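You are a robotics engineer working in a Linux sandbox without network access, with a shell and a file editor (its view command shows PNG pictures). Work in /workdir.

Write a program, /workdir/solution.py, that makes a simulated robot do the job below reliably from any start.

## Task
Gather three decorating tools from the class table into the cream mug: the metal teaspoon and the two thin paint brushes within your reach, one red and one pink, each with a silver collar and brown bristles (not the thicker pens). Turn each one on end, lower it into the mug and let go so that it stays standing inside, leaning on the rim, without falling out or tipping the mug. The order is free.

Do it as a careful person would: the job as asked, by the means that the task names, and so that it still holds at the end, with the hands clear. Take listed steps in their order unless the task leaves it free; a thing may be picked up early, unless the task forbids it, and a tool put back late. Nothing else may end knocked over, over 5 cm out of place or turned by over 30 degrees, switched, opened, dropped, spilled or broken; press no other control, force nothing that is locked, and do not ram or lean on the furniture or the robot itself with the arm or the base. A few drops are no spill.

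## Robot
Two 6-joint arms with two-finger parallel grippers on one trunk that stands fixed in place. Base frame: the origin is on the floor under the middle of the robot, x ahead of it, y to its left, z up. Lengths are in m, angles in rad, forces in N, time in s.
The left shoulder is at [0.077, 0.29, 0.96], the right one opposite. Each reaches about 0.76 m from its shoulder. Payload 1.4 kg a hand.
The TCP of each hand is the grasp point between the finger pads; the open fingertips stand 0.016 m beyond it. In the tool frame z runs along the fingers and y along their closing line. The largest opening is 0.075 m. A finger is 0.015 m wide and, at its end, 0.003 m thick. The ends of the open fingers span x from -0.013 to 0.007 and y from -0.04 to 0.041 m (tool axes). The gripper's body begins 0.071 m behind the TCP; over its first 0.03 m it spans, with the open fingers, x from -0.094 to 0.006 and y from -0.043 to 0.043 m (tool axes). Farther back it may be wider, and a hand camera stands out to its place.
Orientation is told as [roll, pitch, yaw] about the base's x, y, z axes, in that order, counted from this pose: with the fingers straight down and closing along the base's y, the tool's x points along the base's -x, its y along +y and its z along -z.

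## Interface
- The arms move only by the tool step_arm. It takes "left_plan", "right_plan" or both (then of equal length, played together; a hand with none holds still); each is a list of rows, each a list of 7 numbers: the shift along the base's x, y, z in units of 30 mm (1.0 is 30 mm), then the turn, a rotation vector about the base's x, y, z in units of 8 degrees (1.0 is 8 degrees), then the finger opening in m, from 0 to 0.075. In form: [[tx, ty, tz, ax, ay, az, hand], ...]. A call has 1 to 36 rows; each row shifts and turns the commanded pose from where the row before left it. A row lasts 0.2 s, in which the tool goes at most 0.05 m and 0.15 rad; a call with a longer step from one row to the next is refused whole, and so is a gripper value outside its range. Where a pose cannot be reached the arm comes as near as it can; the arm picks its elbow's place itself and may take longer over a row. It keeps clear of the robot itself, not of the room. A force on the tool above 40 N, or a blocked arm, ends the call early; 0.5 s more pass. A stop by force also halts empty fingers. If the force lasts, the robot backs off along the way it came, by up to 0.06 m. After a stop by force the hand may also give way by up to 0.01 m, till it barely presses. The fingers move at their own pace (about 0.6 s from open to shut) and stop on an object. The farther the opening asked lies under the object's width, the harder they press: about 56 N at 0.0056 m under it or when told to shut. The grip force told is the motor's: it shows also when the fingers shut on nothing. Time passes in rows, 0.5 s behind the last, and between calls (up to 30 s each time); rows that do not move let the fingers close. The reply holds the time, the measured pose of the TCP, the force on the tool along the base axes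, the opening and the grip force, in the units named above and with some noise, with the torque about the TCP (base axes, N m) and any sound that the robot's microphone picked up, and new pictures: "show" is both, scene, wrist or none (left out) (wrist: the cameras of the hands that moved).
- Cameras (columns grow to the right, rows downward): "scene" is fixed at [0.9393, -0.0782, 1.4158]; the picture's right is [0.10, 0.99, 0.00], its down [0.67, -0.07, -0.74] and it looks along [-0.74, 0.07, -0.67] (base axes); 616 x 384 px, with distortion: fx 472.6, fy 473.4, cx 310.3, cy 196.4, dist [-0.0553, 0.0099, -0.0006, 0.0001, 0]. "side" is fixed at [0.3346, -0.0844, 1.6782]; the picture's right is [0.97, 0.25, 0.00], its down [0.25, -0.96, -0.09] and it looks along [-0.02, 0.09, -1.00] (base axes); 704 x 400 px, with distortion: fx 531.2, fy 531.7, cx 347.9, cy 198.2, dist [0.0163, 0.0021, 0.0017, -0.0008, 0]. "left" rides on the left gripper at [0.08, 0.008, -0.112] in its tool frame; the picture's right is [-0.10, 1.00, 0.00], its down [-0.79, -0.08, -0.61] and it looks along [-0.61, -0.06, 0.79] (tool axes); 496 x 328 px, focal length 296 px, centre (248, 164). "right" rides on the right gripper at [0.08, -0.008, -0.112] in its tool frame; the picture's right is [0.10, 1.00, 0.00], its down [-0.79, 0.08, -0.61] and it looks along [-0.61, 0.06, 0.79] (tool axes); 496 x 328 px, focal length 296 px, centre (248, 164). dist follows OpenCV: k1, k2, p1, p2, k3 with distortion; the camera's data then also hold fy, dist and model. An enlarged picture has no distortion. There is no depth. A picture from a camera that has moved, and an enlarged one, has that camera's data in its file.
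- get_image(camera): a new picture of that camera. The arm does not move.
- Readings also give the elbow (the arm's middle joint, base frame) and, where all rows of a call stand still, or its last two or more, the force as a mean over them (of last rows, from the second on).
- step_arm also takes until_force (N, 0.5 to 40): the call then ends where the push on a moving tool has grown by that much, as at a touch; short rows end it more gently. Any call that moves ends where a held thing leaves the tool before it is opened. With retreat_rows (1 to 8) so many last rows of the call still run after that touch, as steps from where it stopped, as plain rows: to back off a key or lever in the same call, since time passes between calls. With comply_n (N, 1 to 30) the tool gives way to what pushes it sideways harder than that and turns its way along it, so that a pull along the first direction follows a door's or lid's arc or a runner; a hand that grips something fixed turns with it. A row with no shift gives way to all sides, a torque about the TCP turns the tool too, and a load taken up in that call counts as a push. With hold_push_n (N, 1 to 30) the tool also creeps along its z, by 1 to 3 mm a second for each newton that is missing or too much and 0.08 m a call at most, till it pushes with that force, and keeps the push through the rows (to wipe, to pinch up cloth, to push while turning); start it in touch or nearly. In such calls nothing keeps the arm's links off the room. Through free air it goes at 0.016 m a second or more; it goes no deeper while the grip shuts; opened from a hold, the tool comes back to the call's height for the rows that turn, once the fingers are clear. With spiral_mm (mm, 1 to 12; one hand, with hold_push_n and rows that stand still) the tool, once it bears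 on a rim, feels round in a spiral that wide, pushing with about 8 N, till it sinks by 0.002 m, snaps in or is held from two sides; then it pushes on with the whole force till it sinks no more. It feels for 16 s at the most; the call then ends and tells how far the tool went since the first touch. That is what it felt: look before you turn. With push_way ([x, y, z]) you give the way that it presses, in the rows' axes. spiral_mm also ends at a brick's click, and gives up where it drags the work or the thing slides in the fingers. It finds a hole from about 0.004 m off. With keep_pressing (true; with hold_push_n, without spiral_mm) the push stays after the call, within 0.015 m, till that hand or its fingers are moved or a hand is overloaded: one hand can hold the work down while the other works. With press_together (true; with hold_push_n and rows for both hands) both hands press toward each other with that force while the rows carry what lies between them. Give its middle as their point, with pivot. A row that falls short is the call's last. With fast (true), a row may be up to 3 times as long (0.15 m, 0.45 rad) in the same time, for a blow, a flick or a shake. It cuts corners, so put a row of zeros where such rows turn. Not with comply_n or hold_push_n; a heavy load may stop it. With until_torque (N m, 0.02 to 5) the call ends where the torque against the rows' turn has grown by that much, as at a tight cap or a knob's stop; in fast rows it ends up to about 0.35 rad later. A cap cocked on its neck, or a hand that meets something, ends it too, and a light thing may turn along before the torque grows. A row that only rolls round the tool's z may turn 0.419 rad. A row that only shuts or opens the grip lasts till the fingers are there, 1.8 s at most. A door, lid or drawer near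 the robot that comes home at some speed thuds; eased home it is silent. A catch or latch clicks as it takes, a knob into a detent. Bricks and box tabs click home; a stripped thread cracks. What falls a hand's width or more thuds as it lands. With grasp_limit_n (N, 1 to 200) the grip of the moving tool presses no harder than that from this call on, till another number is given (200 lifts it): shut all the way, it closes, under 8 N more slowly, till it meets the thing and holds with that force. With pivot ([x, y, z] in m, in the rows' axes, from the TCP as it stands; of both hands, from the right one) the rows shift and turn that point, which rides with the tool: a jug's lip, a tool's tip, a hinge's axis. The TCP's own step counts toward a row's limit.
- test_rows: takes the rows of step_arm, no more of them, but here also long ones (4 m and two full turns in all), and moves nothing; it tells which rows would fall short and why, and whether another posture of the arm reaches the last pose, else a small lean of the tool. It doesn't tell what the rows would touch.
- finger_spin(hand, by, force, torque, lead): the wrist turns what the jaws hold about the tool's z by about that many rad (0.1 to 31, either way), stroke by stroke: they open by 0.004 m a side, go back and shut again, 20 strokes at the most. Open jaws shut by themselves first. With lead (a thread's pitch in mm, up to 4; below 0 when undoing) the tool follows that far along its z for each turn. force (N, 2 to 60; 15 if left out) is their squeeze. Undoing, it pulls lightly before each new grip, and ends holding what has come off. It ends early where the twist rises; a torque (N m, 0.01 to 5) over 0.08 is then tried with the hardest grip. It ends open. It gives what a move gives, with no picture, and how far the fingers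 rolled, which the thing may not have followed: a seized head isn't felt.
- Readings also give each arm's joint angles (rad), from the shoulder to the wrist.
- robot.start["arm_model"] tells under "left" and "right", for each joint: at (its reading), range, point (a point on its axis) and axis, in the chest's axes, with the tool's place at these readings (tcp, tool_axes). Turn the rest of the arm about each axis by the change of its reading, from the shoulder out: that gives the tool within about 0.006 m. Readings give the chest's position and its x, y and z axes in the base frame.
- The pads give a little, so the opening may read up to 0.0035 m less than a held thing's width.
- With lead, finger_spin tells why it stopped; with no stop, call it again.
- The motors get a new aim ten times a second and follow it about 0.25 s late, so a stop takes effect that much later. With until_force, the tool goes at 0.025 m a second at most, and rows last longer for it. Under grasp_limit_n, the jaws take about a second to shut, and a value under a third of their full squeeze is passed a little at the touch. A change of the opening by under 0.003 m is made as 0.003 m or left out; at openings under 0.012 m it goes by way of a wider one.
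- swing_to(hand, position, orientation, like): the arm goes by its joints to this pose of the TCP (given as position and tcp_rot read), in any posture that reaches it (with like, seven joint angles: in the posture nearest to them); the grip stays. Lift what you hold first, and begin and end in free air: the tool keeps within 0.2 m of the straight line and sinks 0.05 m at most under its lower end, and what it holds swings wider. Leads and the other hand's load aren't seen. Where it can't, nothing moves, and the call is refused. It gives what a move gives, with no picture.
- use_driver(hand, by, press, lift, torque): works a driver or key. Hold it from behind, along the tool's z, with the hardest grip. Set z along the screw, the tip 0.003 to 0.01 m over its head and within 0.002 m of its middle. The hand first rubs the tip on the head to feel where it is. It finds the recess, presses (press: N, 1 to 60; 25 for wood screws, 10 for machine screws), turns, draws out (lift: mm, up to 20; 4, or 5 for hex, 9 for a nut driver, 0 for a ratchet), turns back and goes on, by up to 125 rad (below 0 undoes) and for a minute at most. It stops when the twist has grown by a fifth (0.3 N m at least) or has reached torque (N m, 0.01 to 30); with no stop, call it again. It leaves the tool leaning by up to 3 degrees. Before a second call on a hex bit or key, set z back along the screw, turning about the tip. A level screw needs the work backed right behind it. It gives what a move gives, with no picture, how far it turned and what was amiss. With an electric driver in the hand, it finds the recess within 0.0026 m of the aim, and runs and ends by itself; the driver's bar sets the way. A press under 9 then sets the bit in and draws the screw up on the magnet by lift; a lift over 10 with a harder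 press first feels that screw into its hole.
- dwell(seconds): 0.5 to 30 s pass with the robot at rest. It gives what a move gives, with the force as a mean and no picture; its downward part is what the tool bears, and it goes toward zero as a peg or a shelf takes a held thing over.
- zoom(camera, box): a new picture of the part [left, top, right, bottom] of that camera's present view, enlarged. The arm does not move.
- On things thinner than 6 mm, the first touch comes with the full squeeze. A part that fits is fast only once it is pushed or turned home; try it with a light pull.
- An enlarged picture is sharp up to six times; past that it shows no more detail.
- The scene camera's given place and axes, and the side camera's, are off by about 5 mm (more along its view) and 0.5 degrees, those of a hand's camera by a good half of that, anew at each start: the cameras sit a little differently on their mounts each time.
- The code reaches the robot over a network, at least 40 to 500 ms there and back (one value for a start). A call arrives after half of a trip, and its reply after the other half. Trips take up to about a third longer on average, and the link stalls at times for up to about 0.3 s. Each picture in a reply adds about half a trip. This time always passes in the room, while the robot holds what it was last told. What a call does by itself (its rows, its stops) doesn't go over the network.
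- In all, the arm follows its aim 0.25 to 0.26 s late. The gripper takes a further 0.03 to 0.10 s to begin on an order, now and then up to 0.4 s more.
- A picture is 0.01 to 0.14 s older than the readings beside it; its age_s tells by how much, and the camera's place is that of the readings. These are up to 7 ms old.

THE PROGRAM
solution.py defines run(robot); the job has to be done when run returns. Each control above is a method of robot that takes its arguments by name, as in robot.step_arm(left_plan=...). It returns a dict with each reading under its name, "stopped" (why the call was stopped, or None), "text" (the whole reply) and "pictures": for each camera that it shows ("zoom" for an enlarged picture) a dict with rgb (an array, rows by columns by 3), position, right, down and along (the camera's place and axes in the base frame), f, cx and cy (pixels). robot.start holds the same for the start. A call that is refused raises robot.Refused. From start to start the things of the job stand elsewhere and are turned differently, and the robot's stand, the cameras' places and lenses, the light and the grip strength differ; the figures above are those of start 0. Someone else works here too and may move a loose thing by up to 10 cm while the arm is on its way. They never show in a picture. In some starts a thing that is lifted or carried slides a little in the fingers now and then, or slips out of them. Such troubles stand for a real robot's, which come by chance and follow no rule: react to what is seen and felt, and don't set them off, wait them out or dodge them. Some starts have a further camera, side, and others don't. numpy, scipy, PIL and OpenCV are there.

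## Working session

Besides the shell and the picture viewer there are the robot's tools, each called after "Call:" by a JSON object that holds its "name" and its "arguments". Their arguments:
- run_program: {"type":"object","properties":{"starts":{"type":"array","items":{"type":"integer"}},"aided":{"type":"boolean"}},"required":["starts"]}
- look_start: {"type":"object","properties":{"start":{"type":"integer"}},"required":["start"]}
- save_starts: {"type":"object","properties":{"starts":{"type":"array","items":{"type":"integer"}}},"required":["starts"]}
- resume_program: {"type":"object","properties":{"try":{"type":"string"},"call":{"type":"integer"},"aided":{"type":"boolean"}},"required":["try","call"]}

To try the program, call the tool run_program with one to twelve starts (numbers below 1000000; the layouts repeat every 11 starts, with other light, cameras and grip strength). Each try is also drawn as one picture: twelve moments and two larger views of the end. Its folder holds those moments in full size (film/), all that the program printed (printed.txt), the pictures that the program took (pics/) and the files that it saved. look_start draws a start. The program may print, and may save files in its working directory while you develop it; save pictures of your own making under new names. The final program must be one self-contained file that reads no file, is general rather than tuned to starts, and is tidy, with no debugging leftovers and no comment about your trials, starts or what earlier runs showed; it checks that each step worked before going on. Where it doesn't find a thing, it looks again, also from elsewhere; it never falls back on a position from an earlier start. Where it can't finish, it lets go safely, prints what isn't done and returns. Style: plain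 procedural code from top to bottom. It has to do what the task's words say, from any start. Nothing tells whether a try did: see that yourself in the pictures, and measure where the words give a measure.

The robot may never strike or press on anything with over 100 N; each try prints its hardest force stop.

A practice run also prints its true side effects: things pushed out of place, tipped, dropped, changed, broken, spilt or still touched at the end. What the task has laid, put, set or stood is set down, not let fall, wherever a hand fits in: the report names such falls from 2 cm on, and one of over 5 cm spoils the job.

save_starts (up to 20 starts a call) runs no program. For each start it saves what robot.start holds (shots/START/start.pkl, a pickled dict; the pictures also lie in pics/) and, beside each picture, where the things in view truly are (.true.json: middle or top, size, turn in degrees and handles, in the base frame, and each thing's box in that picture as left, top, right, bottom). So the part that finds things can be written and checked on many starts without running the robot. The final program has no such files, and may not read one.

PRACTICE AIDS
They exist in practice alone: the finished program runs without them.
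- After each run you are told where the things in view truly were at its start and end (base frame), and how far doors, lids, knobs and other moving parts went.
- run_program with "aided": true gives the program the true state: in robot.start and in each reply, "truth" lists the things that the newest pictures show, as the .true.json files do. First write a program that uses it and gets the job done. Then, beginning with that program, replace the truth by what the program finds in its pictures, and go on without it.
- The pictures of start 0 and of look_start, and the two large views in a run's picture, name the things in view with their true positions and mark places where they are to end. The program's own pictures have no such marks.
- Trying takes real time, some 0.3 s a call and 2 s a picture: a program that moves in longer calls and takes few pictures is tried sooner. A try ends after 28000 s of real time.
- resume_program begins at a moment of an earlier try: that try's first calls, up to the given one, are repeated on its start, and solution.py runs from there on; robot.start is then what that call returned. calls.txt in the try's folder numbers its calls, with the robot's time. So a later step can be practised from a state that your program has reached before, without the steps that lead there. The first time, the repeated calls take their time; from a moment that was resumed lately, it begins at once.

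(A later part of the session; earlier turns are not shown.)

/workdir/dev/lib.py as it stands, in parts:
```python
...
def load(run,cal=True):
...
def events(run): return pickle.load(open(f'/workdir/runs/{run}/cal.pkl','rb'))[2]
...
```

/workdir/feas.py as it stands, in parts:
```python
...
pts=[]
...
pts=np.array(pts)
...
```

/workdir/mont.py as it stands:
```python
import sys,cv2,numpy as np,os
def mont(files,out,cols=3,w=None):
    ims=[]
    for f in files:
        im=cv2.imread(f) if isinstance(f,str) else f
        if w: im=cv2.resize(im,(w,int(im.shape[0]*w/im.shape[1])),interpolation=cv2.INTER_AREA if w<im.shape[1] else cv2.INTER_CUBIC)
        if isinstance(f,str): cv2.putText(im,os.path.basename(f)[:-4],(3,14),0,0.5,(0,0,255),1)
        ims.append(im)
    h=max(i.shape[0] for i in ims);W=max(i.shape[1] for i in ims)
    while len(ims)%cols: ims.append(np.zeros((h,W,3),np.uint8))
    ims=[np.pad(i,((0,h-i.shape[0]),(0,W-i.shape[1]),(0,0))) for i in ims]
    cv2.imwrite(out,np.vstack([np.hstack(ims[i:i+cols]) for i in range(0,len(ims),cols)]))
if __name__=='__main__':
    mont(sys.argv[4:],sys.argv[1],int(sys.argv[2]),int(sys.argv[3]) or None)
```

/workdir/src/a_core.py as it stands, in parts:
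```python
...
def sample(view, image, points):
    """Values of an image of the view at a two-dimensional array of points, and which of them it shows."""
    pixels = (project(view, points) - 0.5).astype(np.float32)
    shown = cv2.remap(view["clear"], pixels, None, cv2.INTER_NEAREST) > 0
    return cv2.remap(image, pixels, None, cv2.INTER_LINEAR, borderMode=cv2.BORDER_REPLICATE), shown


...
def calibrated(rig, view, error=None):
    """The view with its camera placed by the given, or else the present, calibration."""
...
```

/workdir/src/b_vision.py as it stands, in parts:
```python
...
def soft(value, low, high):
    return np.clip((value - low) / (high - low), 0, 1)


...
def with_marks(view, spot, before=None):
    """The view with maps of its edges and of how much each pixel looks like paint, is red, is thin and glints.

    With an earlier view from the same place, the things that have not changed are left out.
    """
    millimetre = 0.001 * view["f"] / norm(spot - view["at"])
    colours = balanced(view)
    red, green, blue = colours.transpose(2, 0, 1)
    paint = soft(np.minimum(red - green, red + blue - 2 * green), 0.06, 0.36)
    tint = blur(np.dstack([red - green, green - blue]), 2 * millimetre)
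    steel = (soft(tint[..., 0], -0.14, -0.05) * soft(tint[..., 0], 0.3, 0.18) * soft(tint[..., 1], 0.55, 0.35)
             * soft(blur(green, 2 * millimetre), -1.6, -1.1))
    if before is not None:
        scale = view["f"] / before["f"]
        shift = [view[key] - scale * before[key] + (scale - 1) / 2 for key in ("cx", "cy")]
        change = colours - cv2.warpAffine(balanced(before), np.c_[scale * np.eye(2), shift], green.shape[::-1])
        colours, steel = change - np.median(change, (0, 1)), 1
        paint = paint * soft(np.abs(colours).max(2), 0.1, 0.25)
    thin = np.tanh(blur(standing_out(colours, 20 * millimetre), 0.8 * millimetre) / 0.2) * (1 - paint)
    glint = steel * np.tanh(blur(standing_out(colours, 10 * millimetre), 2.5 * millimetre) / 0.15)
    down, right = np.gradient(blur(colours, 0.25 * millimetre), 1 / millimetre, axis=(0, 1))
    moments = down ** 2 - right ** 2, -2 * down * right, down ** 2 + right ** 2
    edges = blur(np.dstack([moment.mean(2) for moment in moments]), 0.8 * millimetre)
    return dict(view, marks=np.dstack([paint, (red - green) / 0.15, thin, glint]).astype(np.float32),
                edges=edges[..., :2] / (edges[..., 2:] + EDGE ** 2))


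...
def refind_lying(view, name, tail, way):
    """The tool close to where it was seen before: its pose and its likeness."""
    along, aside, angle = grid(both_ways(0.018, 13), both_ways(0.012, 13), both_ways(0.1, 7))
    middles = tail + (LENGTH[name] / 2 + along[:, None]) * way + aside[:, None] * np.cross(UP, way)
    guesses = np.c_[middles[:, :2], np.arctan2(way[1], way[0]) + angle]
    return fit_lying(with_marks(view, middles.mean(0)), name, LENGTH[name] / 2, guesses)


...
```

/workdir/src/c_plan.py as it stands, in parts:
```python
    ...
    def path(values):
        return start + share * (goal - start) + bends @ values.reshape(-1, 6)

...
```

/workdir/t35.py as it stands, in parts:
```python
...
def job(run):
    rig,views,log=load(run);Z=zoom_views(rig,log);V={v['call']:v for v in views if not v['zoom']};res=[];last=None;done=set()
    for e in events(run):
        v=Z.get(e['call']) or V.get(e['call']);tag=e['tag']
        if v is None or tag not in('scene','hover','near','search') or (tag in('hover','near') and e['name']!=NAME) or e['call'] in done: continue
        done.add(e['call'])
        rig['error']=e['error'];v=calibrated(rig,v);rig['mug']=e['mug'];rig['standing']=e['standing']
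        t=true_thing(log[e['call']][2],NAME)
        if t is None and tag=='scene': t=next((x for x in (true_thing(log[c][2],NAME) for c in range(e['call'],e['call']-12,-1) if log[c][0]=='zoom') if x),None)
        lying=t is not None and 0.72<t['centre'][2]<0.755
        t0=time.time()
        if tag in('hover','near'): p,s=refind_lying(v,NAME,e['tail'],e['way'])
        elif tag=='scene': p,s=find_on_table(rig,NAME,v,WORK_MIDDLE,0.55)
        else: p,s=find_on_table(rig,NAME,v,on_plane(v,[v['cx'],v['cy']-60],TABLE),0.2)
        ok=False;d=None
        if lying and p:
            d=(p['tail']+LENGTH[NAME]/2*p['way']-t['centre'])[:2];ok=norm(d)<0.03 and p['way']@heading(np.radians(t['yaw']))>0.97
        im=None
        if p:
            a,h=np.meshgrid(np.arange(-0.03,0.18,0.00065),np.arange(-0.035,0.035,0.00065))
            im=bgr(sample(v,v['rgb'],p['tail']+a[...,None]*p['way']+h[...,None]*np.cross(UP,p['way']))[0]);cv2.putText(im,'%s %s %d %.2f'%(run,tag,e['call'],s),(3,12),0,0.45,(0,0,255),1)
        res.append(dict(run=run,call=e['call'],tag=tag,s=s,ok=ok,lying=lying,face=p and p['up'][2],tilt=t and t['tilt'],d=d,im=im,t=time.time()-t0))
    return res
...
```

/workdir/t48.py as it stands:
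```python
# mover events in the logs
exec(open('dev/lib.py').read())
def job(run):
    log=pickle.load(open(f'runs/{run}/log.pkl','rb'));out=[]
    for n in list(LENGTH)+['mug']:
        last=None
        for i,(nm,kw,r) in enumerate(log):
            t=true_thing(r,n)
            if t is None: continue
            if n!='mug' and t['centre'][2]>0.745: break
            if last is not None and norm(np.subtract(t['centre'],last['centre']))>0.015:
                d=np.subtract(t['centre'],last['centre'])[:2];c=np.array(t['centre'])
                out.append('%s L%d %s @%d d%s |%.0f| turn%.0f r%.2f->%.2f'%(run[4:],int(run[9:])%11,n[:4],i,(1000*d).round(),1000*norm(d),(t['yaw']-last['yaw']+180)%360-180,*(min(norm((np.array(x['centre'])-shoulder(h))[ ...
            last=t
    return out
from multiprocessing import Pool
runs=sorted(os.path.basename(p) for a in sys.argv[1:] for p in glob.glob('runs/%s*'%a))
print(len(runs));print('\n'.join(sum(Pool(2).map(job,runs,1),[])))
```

Call:
{"name": "run_program", "arguments": {"starts": [61,131,41,120,103,7,111,65], "aided": true}}

```text
start 61: the program ran to its end; ended at 485 s after 287 calls; force stops 0; side effects: none; picture: runs/023_start61/film.png
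truly, at the start (base frame, m): paint brush middle [0.47, 0.178, 0.733], turned 14.0 degrees; desk mug top [0.454, -0.161, 0.739], turned 146.0 degrees; paint brush middle [0.527, 0.034, 0.733], turned 40.0 degrees; teaspoon middle [0.454, -0.271, 0.739], turned 164.0 degrees; wooden rolling pin middle [0.485, 0.584, 0.743], turned 4.0 degrees; white paper sheet middle [0.479, 0.378, 0.73], its own corners [[0.387, 0.248, 0.73], [0.577, 0.253, 0.73], [0.571, 0.508, 0.73], [0.381, 0.503, 0.73]], 100% lying open; mobile phone middle [0.456, 0.662, 0.734], turned 4.0 degrees; mug middle [0.439, -0.151, 0.779], turned 146.0 degrees; work mat middle [0.483, -0.176, 0.731], turned 0.0 degrees; plain cupcake middle [0.66, 0.474, 0.763], turned 93.0 degrees; plain cupcake middle [0.658, 0.395, 0.763], turned -113.0 degrees; mobile phone middle [0.449, 0.802, 0.734], turned -1.0 degrees; cupcake box lid middle [0.704, 0.429, 0.793], turned to -0.0 degrees (shut 0.0, open 125.0); cupcake box middle [0.699, 0.434, 0.765], turned -1.0 degrees; large mint fondant bag middle [0.636, 0.721, 0.74], turned 90.0 degrees; dusting pouch middle [0.637, 0.263, 0.78], turned 80.0 degrees
truly, at the end (base frame, m): paint brush middle [0.458, -0.144, 0.803], turned 66.0 degrees; desk mug top [0.456, -0.158, 0.739], turned 147.0 degrees; paint brush middle [0.46, -0.135, 0.8], turned -58.0 degrees; teaspoon middle [0.448, -0.143, 0.8], turned 177.0 degrees
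truly, parts that move: cupcake box lid turns from 0 (shut) to 125 (open) degrees: -0 at the start, -0 to -0 on the way, -0 at the end
.
teas r bowl t24 r0 h0.64 n0.47 o26.7 m4 held0.09 d28 o26.7 m0 held0.07 d12 o26.7 m0 m0 L6 T2:0.19
The red brush: the mug was not in sight.
red  r tail t24 r0 h0.54 n0.53 o3.2 m?
red  l tail t38 r0 h0.76 n0.70 o3.2 m2 held0.91 d6 o3.2 m0 held0.86 d2 o3.2 m0 m0 L16 T2:0.26 R2:0.65
The pink brush: it no longer lay where it had been seen.
pink r tail t31 r3 h0.37 . .
The pink brush: it no longer lay where it had been seen.
pink r tail t31 r3 h0.28 . .
The pink brush: it had to be laid down nearer first.
pink l belly t10 r0 h0.75 n0.52 o4.8
The teaspoon and both brushes stand in the mug.
pink l collar t-10 r0 h0.81 n0.51 o4.2 m1 held0.55 d13 o4.2 m1 held0.53 d5 o4.2 m4 m1 L17 T1:0.23 R1:0.57 P1:0.60
cpu 112.6

start 131: the program ran to its end; ended at 284 s after 168 calls; force stops 0; side effects: none; picture: runs/023_start131/film.png
truly, at the start (base frame, m): paint brush middle [0.412, 0.157, 0.733], turned 178.0 degrees; desk mug top [0.376, -0.188, 0.739], turned 118.0 degrees; paint brush middle [0.424, -0.008, 0.733], turned 32.0 degrees; teaspoon middle [0.485, -0.291, 0.739], turned 84.0 degrees; mug middle [0.368, -0.172, 0.779], turned 118.0 degrees; work mat middle [0.433, -0.226, 0.731], turned 0.0 degrees; wooden rolling pin middle [0.56, -0.229, 0.743], turned 80.0 degrees; dusting pouch middle [0.644, -0.128, 0.774], turned 40.0 degrees; yellow fondant bag middle [0.647, -0.269, 0.74], turned 2.0 degrees; white paper sheet middle [0.429, 0.328, 0.73], its own corners [[0.337, 0.198, 0.73], [0.527, 0.203, 0.73], [0.521, 0.458, 0.73], [0.331, 0.453, 0.73]], 100% lying open; cornflour pot middle [0.644, -0.128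, 0.749], turned 0.0 degrees; fluted pastry cutter middle [0.597, 0.144, 0.748], turned 0.0 degrees; dusting pouch middle [0.587, 0.213, 0.78], turned 80.0 degrees; large round pastry cutter middle [0.62, 0.057, 0.745], turned 0.0 degrees; cornflour pot middle [0.587, 0.213, 0.749], turned 0.0 degrees
truly, at the end (base frame, m): paint brush middle [0.376, -0.217, 0.815], turned 92.0 degrees; desk mug top [0.376, -0.188, 0.739], turned 118.0 degrees; paint brush middle [0.384, -0.186, 0.794], turned -144.0 degrees; teaspoon middle [0.38, -0.167, 0.802], turned -93.0 degrees; mobile phone middle [0.406, 0.612, 0.734], turned 4.0 degrees; wooden rolling pin middle [0.435, 0.534, 0.743], turned 4.0 degrees; mobile phone middle [0.399, 0.752, 0.734], turned -1.0 degrees
truly, parts that move: cupcake box lid turns from 0 (shut) to 125 (open) degrees: -0 at the start, -0 to -0 on the way, -0 at the end; plain cupcake box lid turns from 0 (shut) to 125 (open) degrees: 143.2 at the start, 143.2 to 143.2 on the way, 143.2 at the end
.
teas r handle t31 r0 h0.62 n0.51 o7.0 m2 held0.16 d6 o7.0 m0 held0.19 d3 o7.0 m1 m3 L11 T2:0.25
The red brush: it no longer lay where it had been seen.
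red  r tail t24 r6 h0.74 n0.09 h0.11
red  r tail t24 r0 h0.78 n0.71 o2.9 m1 held0.83 d12 o2.9 m0 held0.69 d6 o2.9 m1 m2 L11 T2:0.17 R2:0.48
The teaspoon and both brushes stand in the mug.
pink l tail t-10 r-3 h0.88 n0.43 o2.6 m1 held0.66 d17 o2.6 m1 held0.68 d5 o2.6 m0 m0 L13 T2:0.15 R2:0.52 P2:0.49
cpu 76.5

start 41: the program ran to its end; ended at 289 s after 169 calls; force stops 0; side effects: none; picture: runs/023_start41/film.png
truly, at the start (base frame, m): paint brush middle [0.262, 0.193, 0.733], turned 60.0 degrees; desk mug top [0.417, -0.061, 0.739], turned 134.0 degrees; paint brush middle [0.37, 0.17, 0.733], turned -177.0 degrees; teaspoon middle [0.575, -0.1, 0.739], turned 65.0 degrees; dusting pouch middle [0.335, 0.353, 0.78], turned 125.0 degrees; fluted pastry cutter middle [0.391, 0.312, 0.748], turned 45.0 degrees; large round pastry cutter middle [0.469, 0.266, 0.745], turned 45.0 degrees; cornflour pot middle [0.335, 0.353, 0.749], turned 45.0 degrees; mug middle [0.405, -0.048, 0.779], turned 134.0 degrees; buttercream tub lid middle [0.467, 0.424, 0.772], turned 145.0 degrees; glass ramekin middle [0.557, 0.303, 0.749], turned 45.0 degrees; dusting pouch middle [0.617, 0.152, 0.774], turned 85.0 degrees; white paper sheet middle [0.142, 0.323, 0.73], its own corners [[0.17, 0.166, 0.73], [0.3, 0.304, 0.73], [0.115, 0.48, 0.73], [-0.015, 0.342, 0.73]], 100% lying open; buttercream tub middle [0.467, 0.424, 0.751], turned 145.0 degrees; plain cupcake middle [0.257, 0.462, 0.763], turned -68.0 degrees; cornflour pot middle [0.617, 0.152, 0.749], turned 45.0 degrees
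truly, at the end (base frame, m): paint brush middle [0.404, -0.059, 0.803], turned -170.0 degrees; desk mug top [0.418, -0.061, 0.739], turned 134.0 degrees; paint brush middle [0.409, -0.067, 0.795], turned 78.0 degrees; teaspoon middle [0.431, -0.079, 0.803], turned 120.0 degrees; cupcake box lid middle [0.266, 0.518, 0.793], turned to -0.0 degrees (shut 0.0, open 125.0); plain cupcake middle [0.259, 0.574, 0.763], turned -145.0 degrees; plain cupcake middle [0.202, 0.519, 0.763], turned 138.0 degrees; cupcake box middle [0.258, 0.518, 0.765], turned 44.0 degrees; plain cupcake middle [0.314, 0.517, 0.763], turned 9.0 degrees; plain cupcake middle [0.257, 0.462, 0.763], turned -68.0 degrees; large mint fondant bag middle [0.011, 0.677, 0.74], turned 135.0 degrees; dusting pouch middle [0.335, 0.353, 0.78], turned 125.0 degrees; wooden rolling pin middle [0.001, 0.473, 0.743], turned 49.0 degrees; gel pen middle [0.463, 0.605, 0.735], turned 37.0 degrees
truly, parts that move: cupcake box lid turns from 0 (shut) to 125 (open) degrees: -0 at the start, -0 to -0 on the way, -0 at the end
.
teas r handle t31 r0 h0.49 n0.39 o7.2 m1 held0.16 d3 o7.2 m0 held0.22 d3 o7.2 m1 m1 L10 T2:0.15
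red  l tail t-10 r0 h0.91 n0.50 o2.9 m0 held0.78 d6 o2.9 m0 held0.67 d1 o2.9 m1 m1 L20 T2:0.20 R2:0.61
The teaspoon and both brushes stand in the mug.
pink l collar t17 r-16 h0.82 n0.77 o3.9 m1 held0.93 d9 o3.8 m0 held0.90 d5 o3.8 m0 m0 L10 T2:0.12 R2:0.56 P2:0.55
cpu 81.5

start 120: the program ran to its end; ended at 326 s after 168 calls; force stops 0; side effects: none; picture: runs/023_start120/film.png
truly, at the start (base frame, m): paint brush middle [0.412, 0.157, 0.733], turned 178.0 degrees; desk mug top [0.376, -0.188, 0.739], turned 118.0 degrees; paint brush middle [0.424, -0.008, 0.733], turned 32.0 degrees; teaspoon middle [0.485, -0.291, 0.739], turned 84.0 degrees; mug middle [0.368, -0.172, 0.779], turned 118.0 degrees; white paper sheet middle [0.429, 0.328, 0.73], its own corners [[0.337, 0.198, 0.73], [0.527, 0.203, 0.73], [0.521, 0.458, 0.73], [0.331, 0.453, 0.73]], 100% lying open; wooden rolling pin middle [0.435, 0.534, 0.743], turned 4.0 degrees; work mat middle [0.433, -0.226, 0.731], turned 0.0 degrees; mobile phone middle [0.406, 0.612, 0.734], turned 4.0 degrees; wooden rolling pin middle [0.56, -0.229, 0.743], turned 80.0 degrees; plain cupcake middle [0.608, 0.345, 0.763], turned -113.0 degrees; cupcake box lid middle [0.654, 0.379, 0.793], turned to -0.0 degrees (shut 0.0, open 125.0); dusting pouch middle [0.587, 0.213, 0.78], turned 80.0 degrees; cupcake box middle [0.649, 0.384, 0.765], turned -1.0 degrees; yellow fondant bag middle [0.647, -0.269, 0.74], turned 2.0 degrees; mobile phone middle [0.399, 0.752, 0.734], turned -1.0 degrees
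truly, at the end (base frame, m): paint brush middle [0.367, -0.199, 0.803], turned 19.0 degrees; paint brush middle [0.371, -0.182, 0.794], turned -70.0 degrees; teaspoon middle [0.386, -0.166, 0.803], turned -100.0 degrees; mobile phone middle [0.406, 0.612, 0.734], turned 4.0 degrees; wooden rolling pin middle [0.435, 0.534, 0.743], turned 4.0 degrees
truly, parts that move: cupcake box lid turns from 0 (shut) to 125 (open) degrees: -0 at the start, -0 to -0 on the way, -0 at the end; plain cupcake box lid turns from 0 (shut) to 125 (open) degrees: 143.2 at the start, 143.2 to 143.2 on the way, 143.2 at the end
.
The teaspoon: it no longer lay where it had been seen.
teas r handle t31 r0 h0.67 n0.07 h0.03
teas r handle t31 r0 h0.35 n0.29 o6.6 m3 held0.22 d7 o6.6 m1 held0.13 d8 o6.6 m0 m3 L9 T2:0.14
red  r tail t24 r6 h0.76 n0.69 o2.6 m2 held0.77 d5 o2.6 m0 held0.82 d3 o2.6 m1 m2 L9 T2:0.19 R2:0.72
The teaspoon and both brushes stand in the mug.
pink l tail t-10 r-3 h0.85 n0.44 o2.6 m1 held0.66 d18 o2.6 m0 held0.63 d1 o2.6 m0 m2 L25 T2:0.15 R2:0.47 P2:0.45
cpu 80.5

start 103: the program ran to its end; ended at 289 s after 174 calls; force stops 0; side effects: none; picture: runs/023_start103/film.png
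truly, at the start (base frame, m): paint brush middle [0.298, 0.215, 0.733], turned 13.0 degrees; desk mug top [0.427, -0.043, 0.739], turned 70.0 degrees; paint brush middle [0.372, 0.072, 0.733], turned 51.0 degrees; teaspoon middle [0.523, -0.142, 0.739], turned -66.0 degrees; mug middle [0.433, -0.026, 0.779], turned 70.0 degrees; dusting pouch middle [0.335, 0.353, 0.78], turned 125.0 degrees; fluted pastry cutter middle [0.391, 0.312, 0.748], turned 45.0 degrees; large round pastry cutter middle [0.469, 0.266, 0.745], turned 45.0 degrees; cornflour pot middle [0.335, 0.353, 0.749], turned 45.0 degrees; work mat middle [0.537, -0.066, 0.731], turned 45.0 degrees; white paper sheet middle [0.142, 0.323, 0.73], its own corners [[0.17, 0.166, 0.73], [0.3, 0.304, 0.73], [0.115, 0.48, 0.73], [-0.015, 0.342, 0.73]], 100% lying open; buttercream tub lid middle [0.467, 0.424, 0.772], turned 145.0 degrees; dusting pouch middle [0.617, 0.152, 0.774], turned 85.0 degrees; plain cupcake middle [0.257, 0.462, 0.763], turned -68.0 degrees; glass ramekin middle [0.557, 0.303, 0.749], turned 45.0 degrees; buttercream tub middle [0.467, 0.424, 0.751], turned 145.0 degrees
truly, at the end (base frame, m): paint brush middle [0.443, -0.037, 0.804], turned -13.0 degrees; desk mug top [0.428, -0.042, 0.739], turned 70.0 degrees; paint brush middle [0.419, -0.035, 0.795], turned -85.0 degrees; teaspoon middle [0.45, -0.052, 0.805], turned -15.0 degrees; cupcake box lid middle [0.266, 0.518, 0.793], turned to -0.0 degrees (shut 0.0, open 125.0); plain cupcake middle [0.259, 0.574, 0.763], turned -145.0 degrees; plain cupcake middle [0.202, 0.519, 0.763], turned 138.0 degrees; cupcake box middle [0.258, 0.518, 0.765], turned 44.0 degrees; plain cupcake middle [0.314, 0.517, 0.763], turned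 9.0 degrees; plain cupcake middle [0.257, 0.462, 0.763], turned -68.0 degrees; large mint fondant bag middle [0.011, 0.677, 0.74], turned 135.0 degrees; wooden rolling pin middle [0.001, 0.473, 0.743], turned 49.0 degrees; dusting pouch middle [0.335, 0.353, 0.78], turned 125.0 degrees; gel pen middle [0.463, 0.605, 0.735], turned 37.0 degrees; bottle photo prop middle [0.306, 0.82, 0.732], turned 41.0 degrees; cornflour pot middle [0.335, 0.353, 0.749], turned 45.0 degrees
truly, parts that move: cupcake box lid turns from 0 (shut) to 125 (open) degrees: -0 at the start, -0 to -0 on the way, -0 at the end
.
teas r bowl t24 r-6 h0.49 n0.46 o27.0 m9 held0.26 d4 o27.0 m1 held0.18 d11 o27.0 m0 m5 L13 T2:0.42
The red brush: it no longer lay where it had been seen.
red  l collar t24 r-4 h0.91 n0.08 h0.00
red  r tail t24 r0 h0.73 n0.72 o3.0 m2 held0.82 d5 o3.0 m1 held0.78 d3 o3.0 m1 m3 L17 T2:0.30 R2:0.67
The teaspoon and both brushes stand in the mug.
pink l collar t-10 r0 h0.89 n0.51 o4.4 m1 held0.51 d13 o4.4 m1 held0.55 d1 o4.4 m1 m1 L8 T2:0.23 R2:0.59 P2:0.49
cpu 84.0

start 7: the program ran to its end; ended at 291 s after 201 calls; force stops 0; side effects: none; picture: runs/023_start7/film.png
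truly, at the start (base frame, m): paint brush middle [0.556, 0.253, 0.733], turned 173.0 degrees; desk mug top [0.525, -0.045, 0.739], turned -106.0 degrees; paint brush middle [0.531, 0.138, 0.733], turned 44.0 degrees; teaspoon middle [0.564, -0.322, 0.738], turned -79.0 degrees; mug middle [0.52, -0.062, 0.779], turned -106.0 degrees; work mat middle [0.583, -0.126, 0.731], turned 0.0 degrees; wooden rolling pin middle [0.585, 0.634, 0.743], turned 4.0 degrees; white paper sheet middle [0.579, 0.428, 0.73], its own corners [[0.487, 0.298, 0.73], [0.677, 0.303, 0.73], [0.671, 0.558, 0.73], [0.481, 0.553, 0.73]], 100% lying open; mobile phone middle [0.556, 0.712, 0.734], turned 4.0 degrees; wooden rolling pin middle [0.71, -0.129, 0.743], turned 80.0 degrees; mobile phone middle [0.549, 0.852, 0.734], turned -1.0 degrees
truly, at the end (base frame, m): paint brush middle [0.505, -0.056, 0.807], turned 170.0 degrees; desk mug top [0.525, -0.045, 0.739], turned -106.0 degrees; paint brush middle [0.518, -0.041, 0.794], turned -41.0 degrees; teaspoon middle [0.527, -0.023, 0.803], turned -94.0 degrees
truly, parts that move: cupcake box lid turns from 0 (shut) to 125 (open) degrees: -0 at the start, -0 to -0 on the way, -0 at the end; plain cupcake box lid turns from 0 (shut) to 125 (open) degrees: 143.2 at the start, 143.2 to 143.2 on the way, 143.2 at the end
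.
teas r handle t31 r1 h0.45 n0.44 o7.0 m2 held0.49 d4 o7.0 m1 held0.43 d2 o7.0 m0 m0 L14 T2:0.23
red  r tail t31 r0 h0.75 n0.75 o3.2 m1 held0.96 d5 o3.2 m0 held0.98 d1 o3.2 m0 m1 L9 T2:0.15 R2:0.53
The teaspoon and both brushes stand in the mug.
pink l collar t31 r0 h0.81 n0.84 o4.1 m1 held0.77 d4 o4.1 m0 held0.80 d1 o4.1 m0 m0 L17 T2:0.19 R2:0.48 P2:0.54
cpu 96.0

start 111: the program ran to its end; ended at 253 s after 169 calls; force stops 0; side effects: none; picture: runs/023_start111/film.png
truly, at the start (base frame, m): paint brush middle [0.306, 0.213, 0.733], turned 8.0 degrees; desk mug top [0.346, -0.034, 0.738], turned 122.0 degrees; paint brush middle [0.409, 0.127, 0.733], turned -107.0 degrees; teaspoon middle [0.517, -0.127, 0.739], turned 119.0 degrees; mug middle [0.335, -0.018, 0.778], turned 122.0 degrees; work mat middle [0.537, -0.066, 0.731], turned 45.0 degrees; dusting pouch middle [0.335, 0.353, 0.78], turned 125.0 degrees; fluted pastry cutter middle [0.391, 0.312, 0.748], turned 45.0 degrees; cornflour pot middle [0.335, 0.353, 0.749], turned 45.0 degrees; large round pastry cutter middle [0.469, 0.267, 0.745], turned 45.0 degrees; white paper sheet middle [0.142, 0.323, 0.73], its own corners [[0.17, 0.166, 0.73], [0.3, 0.304, 0.73], [0.115, 0.48, 0.73], [-0.016, 0.342, 0.73]], 100% lying open; wooden rolling pin middle [0.629, 0.022, 0.743], turned 125.0 degrees; plain cupcake middle [0.257, 0.462, 0.763], turned -68.0 degrees; buttercream tub lid middle [0.467, 0.425, 0.772], turned 145.0 degrees; glass ramekin middle [0.557, 0.304, 0.749], turned 45.0 degrees; cupcake box lid middle [0.266, 0.518, 0.793], turned to -0.0 degrees (shut 0.0, open 125.0)
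truly, at the end (base frame, m): paint brush middle [0.351, -0.045, 0.803], turned -68.0 degrees; desk mug top [0.346, -0.034, 0.738], turned 122.0 degrees; paint brush middle [0.342, -0.045, 0.794], turned 27.0 degrees; teaspoon middle [0.333, -0.015, 0.809], turned 104.0 degrees; cupcake box lid middle [0.266, 0.518, 0.793], turned to -0.0 degrees (shut 0.0, open 125.0); plain cupcake middle [0.259, 0.574, 0.763], turned -145.0 degrees; plain cupcake middle [0.202, 0.519, 0.763], turned 138.0 degrees; cupcake box middle [0.258, 0.518, 0.765], turned 44.0 degrees; plain cupcake middle [0.314, 0.517, 0.763], turned 9.0 degrees; plain cupcake middle [0.257, 0.462, 0.763], turned -68.0 degrees; large mint fondant bag middle [0.011, 0.677, 0.74], turned 135.0 degrees; wooden rolling pin middle [0.001, 0.473, 0.743], turned 49.0 degrees; dusting pouch middle [0.335, 0.353, 0.78], turned 125.0 degrees; dusting pouch middle [-0.018, 0.842, 0.776], turned 165.0 degrees; bottle photo prop middle [0.306, 0.82, 0.732], turned 41.0 degrees; wine glass photo prop middle [0.056, 0.84, 0.732], turned 36.0 degrees
truly, parts that move: cupcake box lid turns from 0 (shut) to 125 (open) degrees: -0 at the start, -0 to -0 on the way, -0 at the end
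.
teas r bowl t31 r0 h0.75 n0.58 o26.4 m0 held0.42 d6 o26.4 m0 held0.41 d2 o26.4 m0 m1 L3 T2:0.19
red  l tail t31 r0 h0.68 n0.67 o2.8 m1 held0.08 d1 o2.8 m5 held0.08 d0 o2.8 m? m? L22 T2:0.14 R2:0.58
The teaspoon and both brushes stand in the mug.
pink l collar t-10 r0 h0.87 n0.55 o4.0 m1 held0.49 d8 o4.0 m0 held0.53 d1 o4.0 m1 m5 L18 T2:0.18 R2:0.53 P2:0.42
cpu 68.6

start 65: the program ran to its end; ended at 311 s after 191 calls; force stops 0; side effects: none; picture: runs/023_start65/film.png
truly, at the start (base frame, m): paint brush middle [0.412, 0.157, 0.733], turned 178.0 degrees; desk mug top [0.376, -0.188, 0.739], turned 118.0 degrees; paint brush middle [0.424, -0.008, 0.733], turned 32.0 degrees; teaspoon middle [0.485, -0.291, 0.739], turned 84.0 degrees; wooden rolling pin middle [0.435, 0.534, 0.743], turned 4.0 degrees; mobile phone middle [0.406, 0.612, 0.734], turned 4.0 degrees; white paper sheet middle [0.429, 0.328, 0.73], its own corners [[0.337, 0.198, 0.73], [0.527, 0.203, 0.73], [0.521, 0.458, 0.73], [0.331, 0.453, 0.73]], 100% lying open; mug middle [0.368, -0.172, 0.779], turned 118.0 degrees; plain cupcake middle [0.61, 0.424, 0.763], turned 93.0 degrees; work mat middle [0.433, -0.226, 0.731], turned 0.0 degrees; plain cupcake middle [0.608, 0.345, 0.763], turned -113.0 degrees; cupcake box lid middle [0.654, 0.379, 0.793], turned to -0.0 degrees (shut 0.0, open 125.0); cupcake box middle [0.649, 0.384, 0.765], turned -1.0 degrees; mobile phone middle [0.399, 0.752, 0.734], turned -1.0 degrees; large mint fondant bag middle [0.586, 0.671, 0.74], turned 90.0 degrees; plain cupcake middle [0.689, 0.423, 0.763], turned 170.0 degrees
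truly, at the end (base frame, m): paint brush middle [0.37, -0.169, 0.803], turned -39.0 degrees; desk mug top [0.374, -0.187, 0.739], turned 118.0 degrees; paint brush middle [0.374, -0.195, 0.794], turned 91.0 degrees; teaspoon middle [0.389, -0.2, 0.801], turned 148.0 degrees; mobile phone middle [0.406, 0.612, 0.734], turned 4.0 degrees; wooden rolling pin middle [0.435, 0.534, 0.743], turned 4.0 degrees; mobile phone middle [0.399, 0.752, 0.734], turned -1.0 degrees
truly, parts that move: cupcake box lid turns from 0 (shut) to 125 (open) degrees: -0 at the start, -0 to -0 on the way, -0 at the end; plain cupcake box lid turns from 0 (shut) to 125 (open) degrees: 143.2 at the start, 143.2 to 143.2 on the way, 143.2 at the end
.
The teaspoon: it no longer lay where it had been seen.
teas r handle t31 r0 h0.64 n0.07 h0.00
teas r handle t-10 r-1 h0.57 n0.18 o7.0 m2 held0.24 d3 o7.0 m1 held0.16 d3 o7.0 m0 m1 L9 T2:0.18
red  r tail t24 r6 h0.71 n0.75 o2.8 m1 held0.84 d3 o2.8 m0 held0.84 d1 o2.8 m0 m0 L19 T2:0.20 R2:0.51
The teaspoon and both brushes stand in the mug.
pink l tail t-10 r0 h0.86 n0.43 o2.8 m2 held0.75 d24 o2.8 m0 held0.84 d5 o2.8 m1 held0.83 d2 o2.8 m1 m1 L17 T2:0.18 R2:0.52 P2:0.25
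cpu 100.3
```

```bash
cd /workdir && python3 t39.py 023; C=4 python3 t16.py pink hover,search,watch,above,stand 023_start61; cp v/m.png v/a.png;  C=4 python3 t16.py red watch 023_start61 023_start111; cp v/m.png v/b.png; python3 t48.py 023 2>&1 | tail
```

```text
start103 teas r38 l32 (fit top 2 foot 1) | red  r32 l35 (fit top 4 foot 4) | pink r31 l34 (fit top 3 foot21)
start111 teas r30 l23 (fit top 7 foot 9) | red  r33 l37 (fit top 5 foot 5) | pink r29 l36 (fit top 3 foot 4)
start120 teas r33 l20 (fit top 6 foot20) | red  r34 l37 (fit top 3 foot10) | pink r32 l36 (fit top 3 foot13)
start131 teas r33 l23 (fit top 3 foot 0) | red  r32 l37 (fit top 3 foot 1) | pink r31 l15 (fit top 2 foot 0)
start41 teas r30 l21 (fit top 1 foot 7) | red  r31 l35 (fit top 5 foot 2) | pink r32 l36 (fit top 0 foot16)
start61 teas r29 l30 (fit top 4 foot11) | red  r35 l27 (fit top 2 foot 2) | pink r31 l36 (fit top 6 foot14)
start65 teas r30 l24 (fit top 9 foot36) | red  r32 l37 (fit top 1 foot 4) | pink r35 l36 (fit top64 foot10)
start7 teas r31 l22 (fit top 1 foot 2) | red  r32 l37 (fit top 1 foot 1) | pink r33 l30 (fit top 3 foot 0)
8
start103 L4 red  @80 d[-8. 62.] |63| turn6 r0.39->0.35
start120 L10 teas @34 d[-24.  57.] |62| turn4 r0.43->0.41
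start131 L10 red  @75 d[68.  9.] |69| turn-5 r0.47->0.53
start65 L10 teas @40 d[-46.  73.] |86| turn5 r0.43->0.39
```

View /workdir/v/a.png

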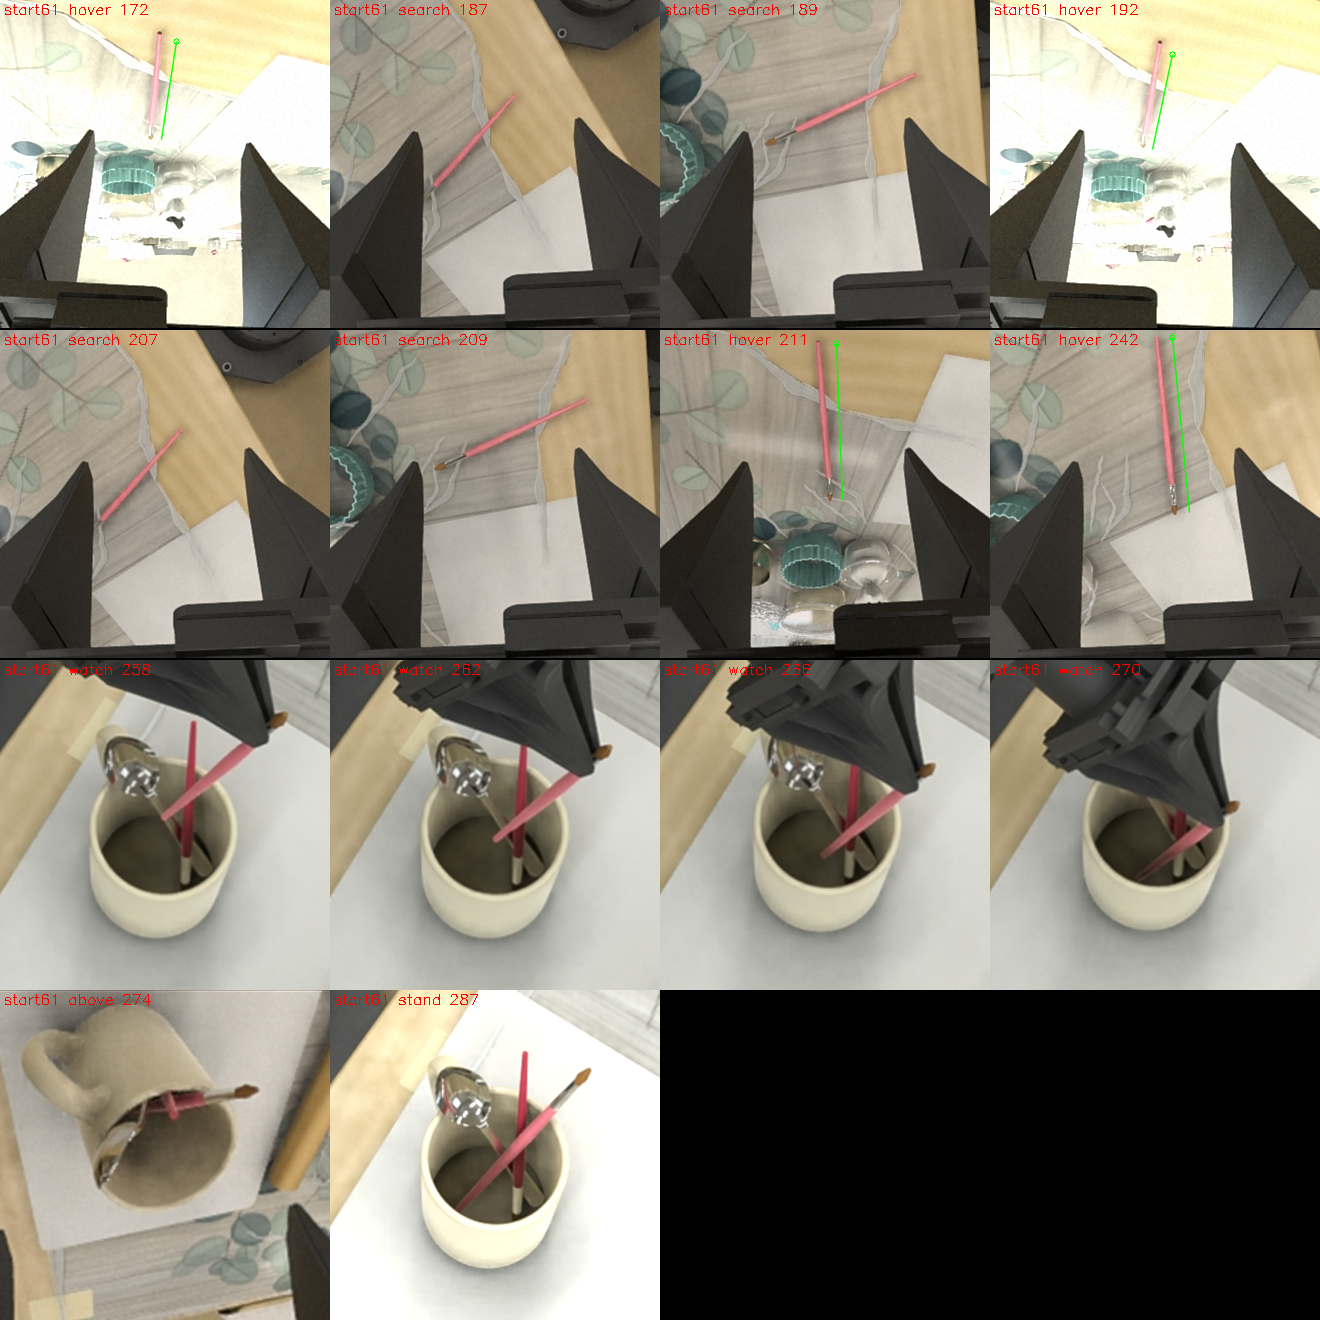

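View /workdir/v/b.png

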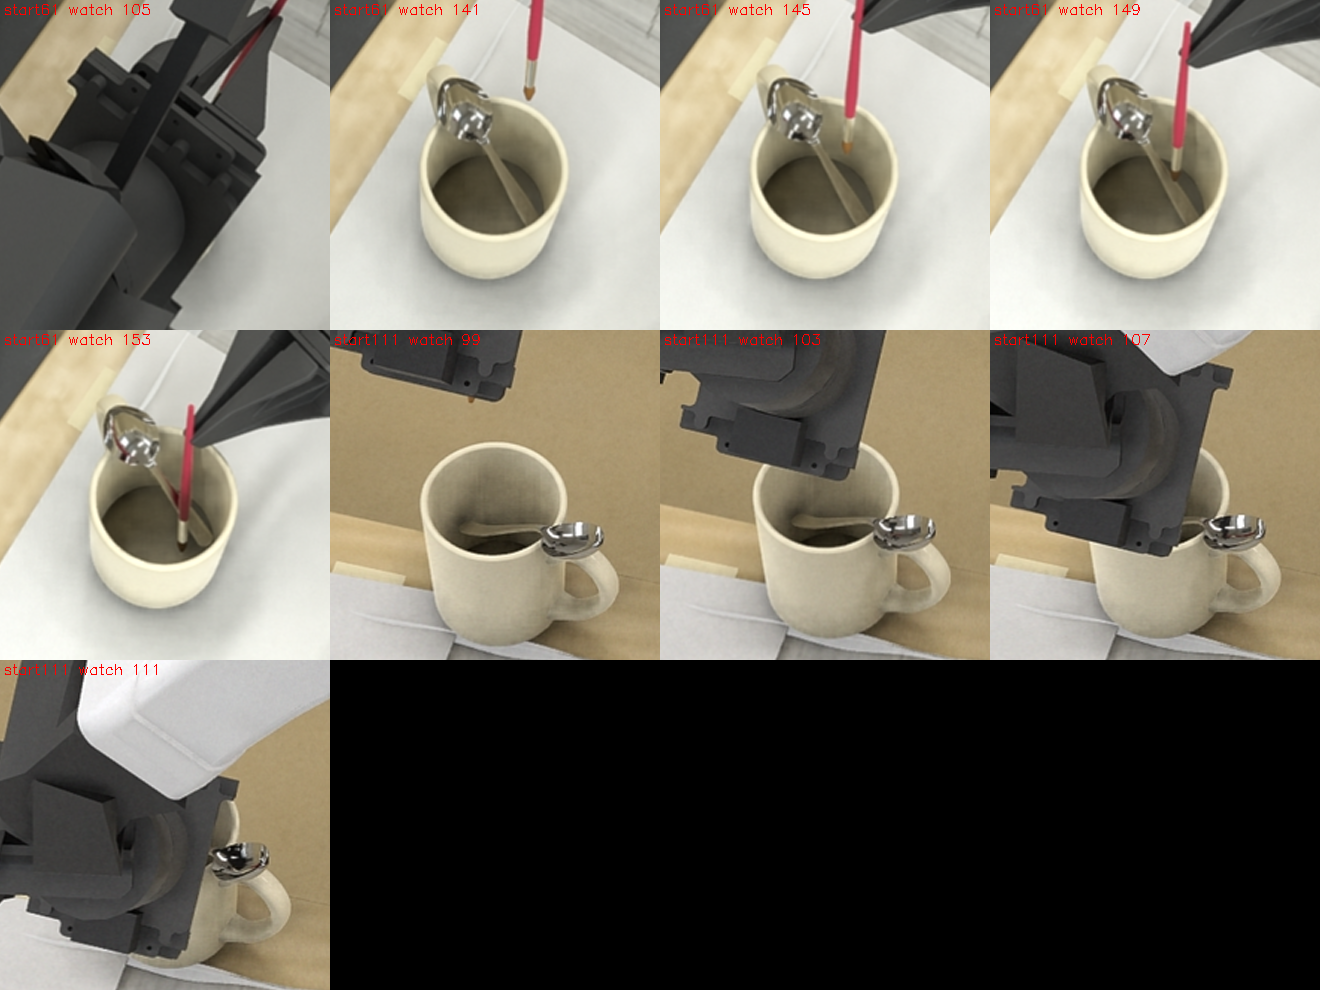

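```bash
cd /workdir && cat > t56.py <<'E'
exec(open('dev/lib.py').read())
def job(run):
    log=pickle.load(open(f'runs/{run}/log.pkl','rb'));out=[]
    for e in events(run):
        if e['tag'] in('hover','near','search','above','cal'):
            r=log[e['call']][2];cam,p=next(iter(r['pictures'].items()));g=p['rgb'][:150,:,1]
            out.append(((g>=250).mean(),np.median(g),e['found'][1] if 'found' in e else -1,e['tag'],e.get('name','')[:4],run,e['call'],cam,np.degrees(np.arcsin(-p['along'][2])),p['rgb'].mean()))
    return out
from multiprocessing import Pool
R=sum(Pool(2).map(job,sorted(os.path.basename(p) for a in sys.argv[1:] for p in glob.glob('runs/%s*'%a))),[])
print(len(R))
for r in sorted(R,key=lambda r:-r[0])[:24]: print('sat%.2f med%.0f s%.2f %s %s %s %d %s down%.0f mean%.0f'%r)
print()
for r in sorted(R,key=lambda r:r[1])[:6]: print('sat%.2f med%.0f s%.2f %s %s %s %d %s down%.0f mean%.0f'%r)
print([ (r[6],r[7][0],int(r[8]),int(r[1])) for r in R if r[5]=='023_start61'])
E
python3 t56.py 019 020 021 022 023
```

```text
919
sat0.92 med255 s0.29 hover pink 022_start61 198 right down27 mean202
sat0.85 med254 s0.53 near red  023_start61 92 right down27 mean216
sat0.82 med254 s0.44 near red  022_start61 154 right down27 mean216
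sat0.80 med254 s0.28 hover pink 023_start61 192 right down21 mean199
sat0.77 med254 s0.32 hover teas 022_start61 104 right down59 mean203
sat0.72 med254 s0.52 hover teas 020_start50 30 right down60 mean196
sat0.70 med253 s-1.00 cal  022_start61 22 right down57 mean194
sat0.68 med253 s0.25 near teas 022_start61 107 right down62 mean209
sat0.66 med253 s0.54 hover red  023_start61 89 right down25 mean197
sat0.64 med254 s-1.00 search teas 019_start38 291 right down74 mean190
sat0.63 med253 s-1.00 above teas 023_start61 74 right down77 mean185
sat0.63 med252 s0.37 hover pink 023_start61 172 right down20 mean195
sat0.62 med253 s-1.00 above red  022_start61 183 right down76 mean193
sat0.60 med253 s-1.00 cal  023_start61 24 right down76 mean191
sat0.60 med252 s-1.00 cal  022_start61 24 right down75 mean191
sat0.60 med253 s-1.00 cal  020_start50 19 right down57 mean186
sat0.60 med252 s-1.00 cal  023_start61 22 right down57 mean190
sat0.59 med253 s-1.00 above red  020_start50 103 right down77 mean179
sat0.59 med254 s0.50 near teas 020_start38 36 right down26 mean191
sat0.59 med252 s-1.00 search  023_start61 27 right down77 mean194
sat0.58 med252 s-1.00 search  022_start61 27 right down77 mean194
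sat0.56 med252 s0.64 hover teas 022_start61 42 right down27 mean191
sat0.56 med252 s0.64 hover teas 023_start61 42 right down27 mean191
sat0.55 med252 s-1.00 cal  022_start61 20 right down75 mean190

sat0.00 med111 s0.83 near red  020_start47 70 right down21 mean98
sat0.00 med113 s0.71 near red  019_start137 85 left down19 mean108
sat0.00 med114 s0.77 near red  020_start38 77 left down26 mean114
sat0.00 med118 s0.79 near red  021_start57 85 left down22 mean108
sat0.00 med120 s-1.00 cal  021_start57 19 left down62 mean109
sat0.00 med121 s0.77 near red  019_start38 126 left down25 mean120
[(13, 'l', 76, 165), (15, 'l', 60, 172), (17, 'l', 77, 149), (20, 'r', 75, 252), (22, 'r', 56, 252), (24, 'r', 76, 253), (27, 'r', 76, 252), (42, 'r', 27, 252), (45, 'r', 27, 235), (74, 'r', 76, 253), (89, 'r', 25, 253), (92, 'r', 27, 254), (125, 'l', 15, 169), (128, 'l', 15, 152), (157, 'l', 75, 165), (172, 'r', 20, 252), (187, 'l', 77, 150), (189, 'l', 78, 151), (192, 'r', 20, 254), (207, 'l', 77, 154), (209, 'l', 78, 141), (211, 'l', 46, 158), (214, 'l', 45, 159), (242, 'l', 63, 163), (245, 'l', 63, 151), (274, 'l', 38, 147)]
```

```bash
cd /workdir && cat > t57.py <<'E'
exec(open('dev/lib.py').read())
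import itertools
src=open('src/b_vision.py').read()
cases=[('023_start61',172),('023_start61',192),('022_start61',198),('023_start61',89),('023_start61',92),('022_start61',154)]
V=[]
for run,c in cases:
    rig,views,log=load(run);e=[e for e in events(run) if e['call']==c and 'found' in e][0];rig['error']=e['error']
    V.append((calibrated(rig,[v for v in views if v['call']==c][0]),e))
v,e=V[1];p=e['found'][0];pts=p['tail']+np.linspace(0.0,0.155,16)[:,None]*p['way']
print(v['cast']);print(sample(v,v['rgb'],pts[None])[0][0].astype(int).tolist())
a='paint = soft(np.minimum(red - green, red + blue - 2 * green), 0.06, 0.36)'
for b in [a]+['paint = soft(np.minimum(red - green, red + blue - 2 * green), 0.06, 0.36 - %g * soft(view["rgb"][..., 0], 235, 250))'%k for k in(0.1,0.16,0.2)]:
    exec(src.replace(a,b))
    print([round(refind_lying(v,e['name'],e['tail'],e['way'])[1],2) for v,e in V])
E
python3 t57.py
```

```text
[-0.001  0.    -0.084]
[[240, 202, 164], [249, 203, 174], [226, 174, 159], [247, 205, 206], [241, 184, 185], [242, 181, 183], [249, 195, 199], [251, 205, 209], [255, 227, 235], [255, 228, 235], [255, 232, 239], [255, 237, 246], [239, 238, 230], [242, 242, 235], [229, 197, 162], [255, 254, 246]]
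[np.float64(0.37), np.float64(0.28), np.float64(0.3), np.float64(0.54), np.float64(0.53), np.float64(0.44)]
[np.float64(0.49), np.float64(0.36), np.float64(0.37), np.float64(0.54), np.float64(0.53), np.float64(0.45)]
[np.float64(0.6), np.float64(0.45), np.float64(0.47), np.float64(0.55), np.float64(0.53), np.float64(0.45)]
[np.float64(0.66), np.float64(0.52), np.float64(0.55), np.float64(0.55), np.float64(0.53), np.float64(0.45)]
```

```bash
cd /workdir && python3 - <<'E'
p='src/b_vision.py';s=open(p).read()
a='''    paint = soft(np.minimum(red - green, red + blue - 2 * green), 0.06, 0.36)
'''
b='''    washed_out = soft(view["rgb"][..., 0], 235, 250)
    paint = soft(np.minimum(red - green, red + blue - 2 * green), 0.06, 0.36 - 0.18 * washed_out)
'''
assert a in s;open(p,'w').write(s.replace(a,b))
E
time python3 t35.py "pink brush" 020 021 022 023
```

```text
multiprocessing.pool.RemoteTraceback: 
"""
Traceback (most recent call last):
  File "/workdir/t35.py", line 16, in job
    elif tag=='scene': p,s=find_on_table(rig,NAME,v,WORK_MIDDLE,0.55)
                           ~~~~~~~~~~~~~^^^^^^^^^^^^^^^^^^^^^^^^^^^^^
  File "/workdir/src/d_act.py", line 130, in find_on_table
    body = [rig["mug"] + MUG_OUTER * AROUND + height * UP for height in (0, MUG_RIM - TABLE)]
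            ~~~~~~~~~~~^~~~~~~~~~~~~~~~~~~~
TypeError: unsupported operand type(s) for +: 'NoneType' and 'float'
"""

The above exception was the direct cause of the following exception:

Traceback (most recent call last):
  File "/workdir/t35.py", line 30, in <module>
    R=sum(Pool(2).map(job,runs,1),[]);pickle.dump(R,open('dev/t35.pkl','wb'))
          ~~~~~~~~~~~^^^^^^^^^^^^
TypeError: unsupported operand type(s) for +: 'NoneType' and 'float'

real	3m20.722s
user	6m9.154s
sys	0m10.412s
```

```bash
cd /workdir && sed -i "s/        if v is None or tag not in/        if v is None or e['mug'] is None or tag not in/" t35.py && time python3 t35.py "pink brush" 020 021 022 023
```

```text
scene 184 t2.8 true [0.71 0.72 0.74 0.75 0.77 0.77 0.78 0.78 0.82 0.83] false [0.5  0.48 0.46 0.46 0.45 0.45 0.44 0.44]
   missed []
hover 44 t0.2 true [0.49 0.5  0.63 0.7  0.71 0.72 0.73 0.73 0.73 0.74] false [0.35 0.04 0.  ]
near 38 t0.3 true [0.43 0.43 0.44 0.46 0.5  0.51 0.51 0.52 0.52 0.53] false [0.24 0.16 0.12]
search 124 t0.9 true [0.25 0.35 0.42 0.46 0.5  0.56 0.56 0.57 0.74 0.85] false [0.38 0.38 0.38 0.35 0.35 0.34 0.33 0.32]
real	4m41.903s
user	8m38.652s
sys	0m14.227s
```

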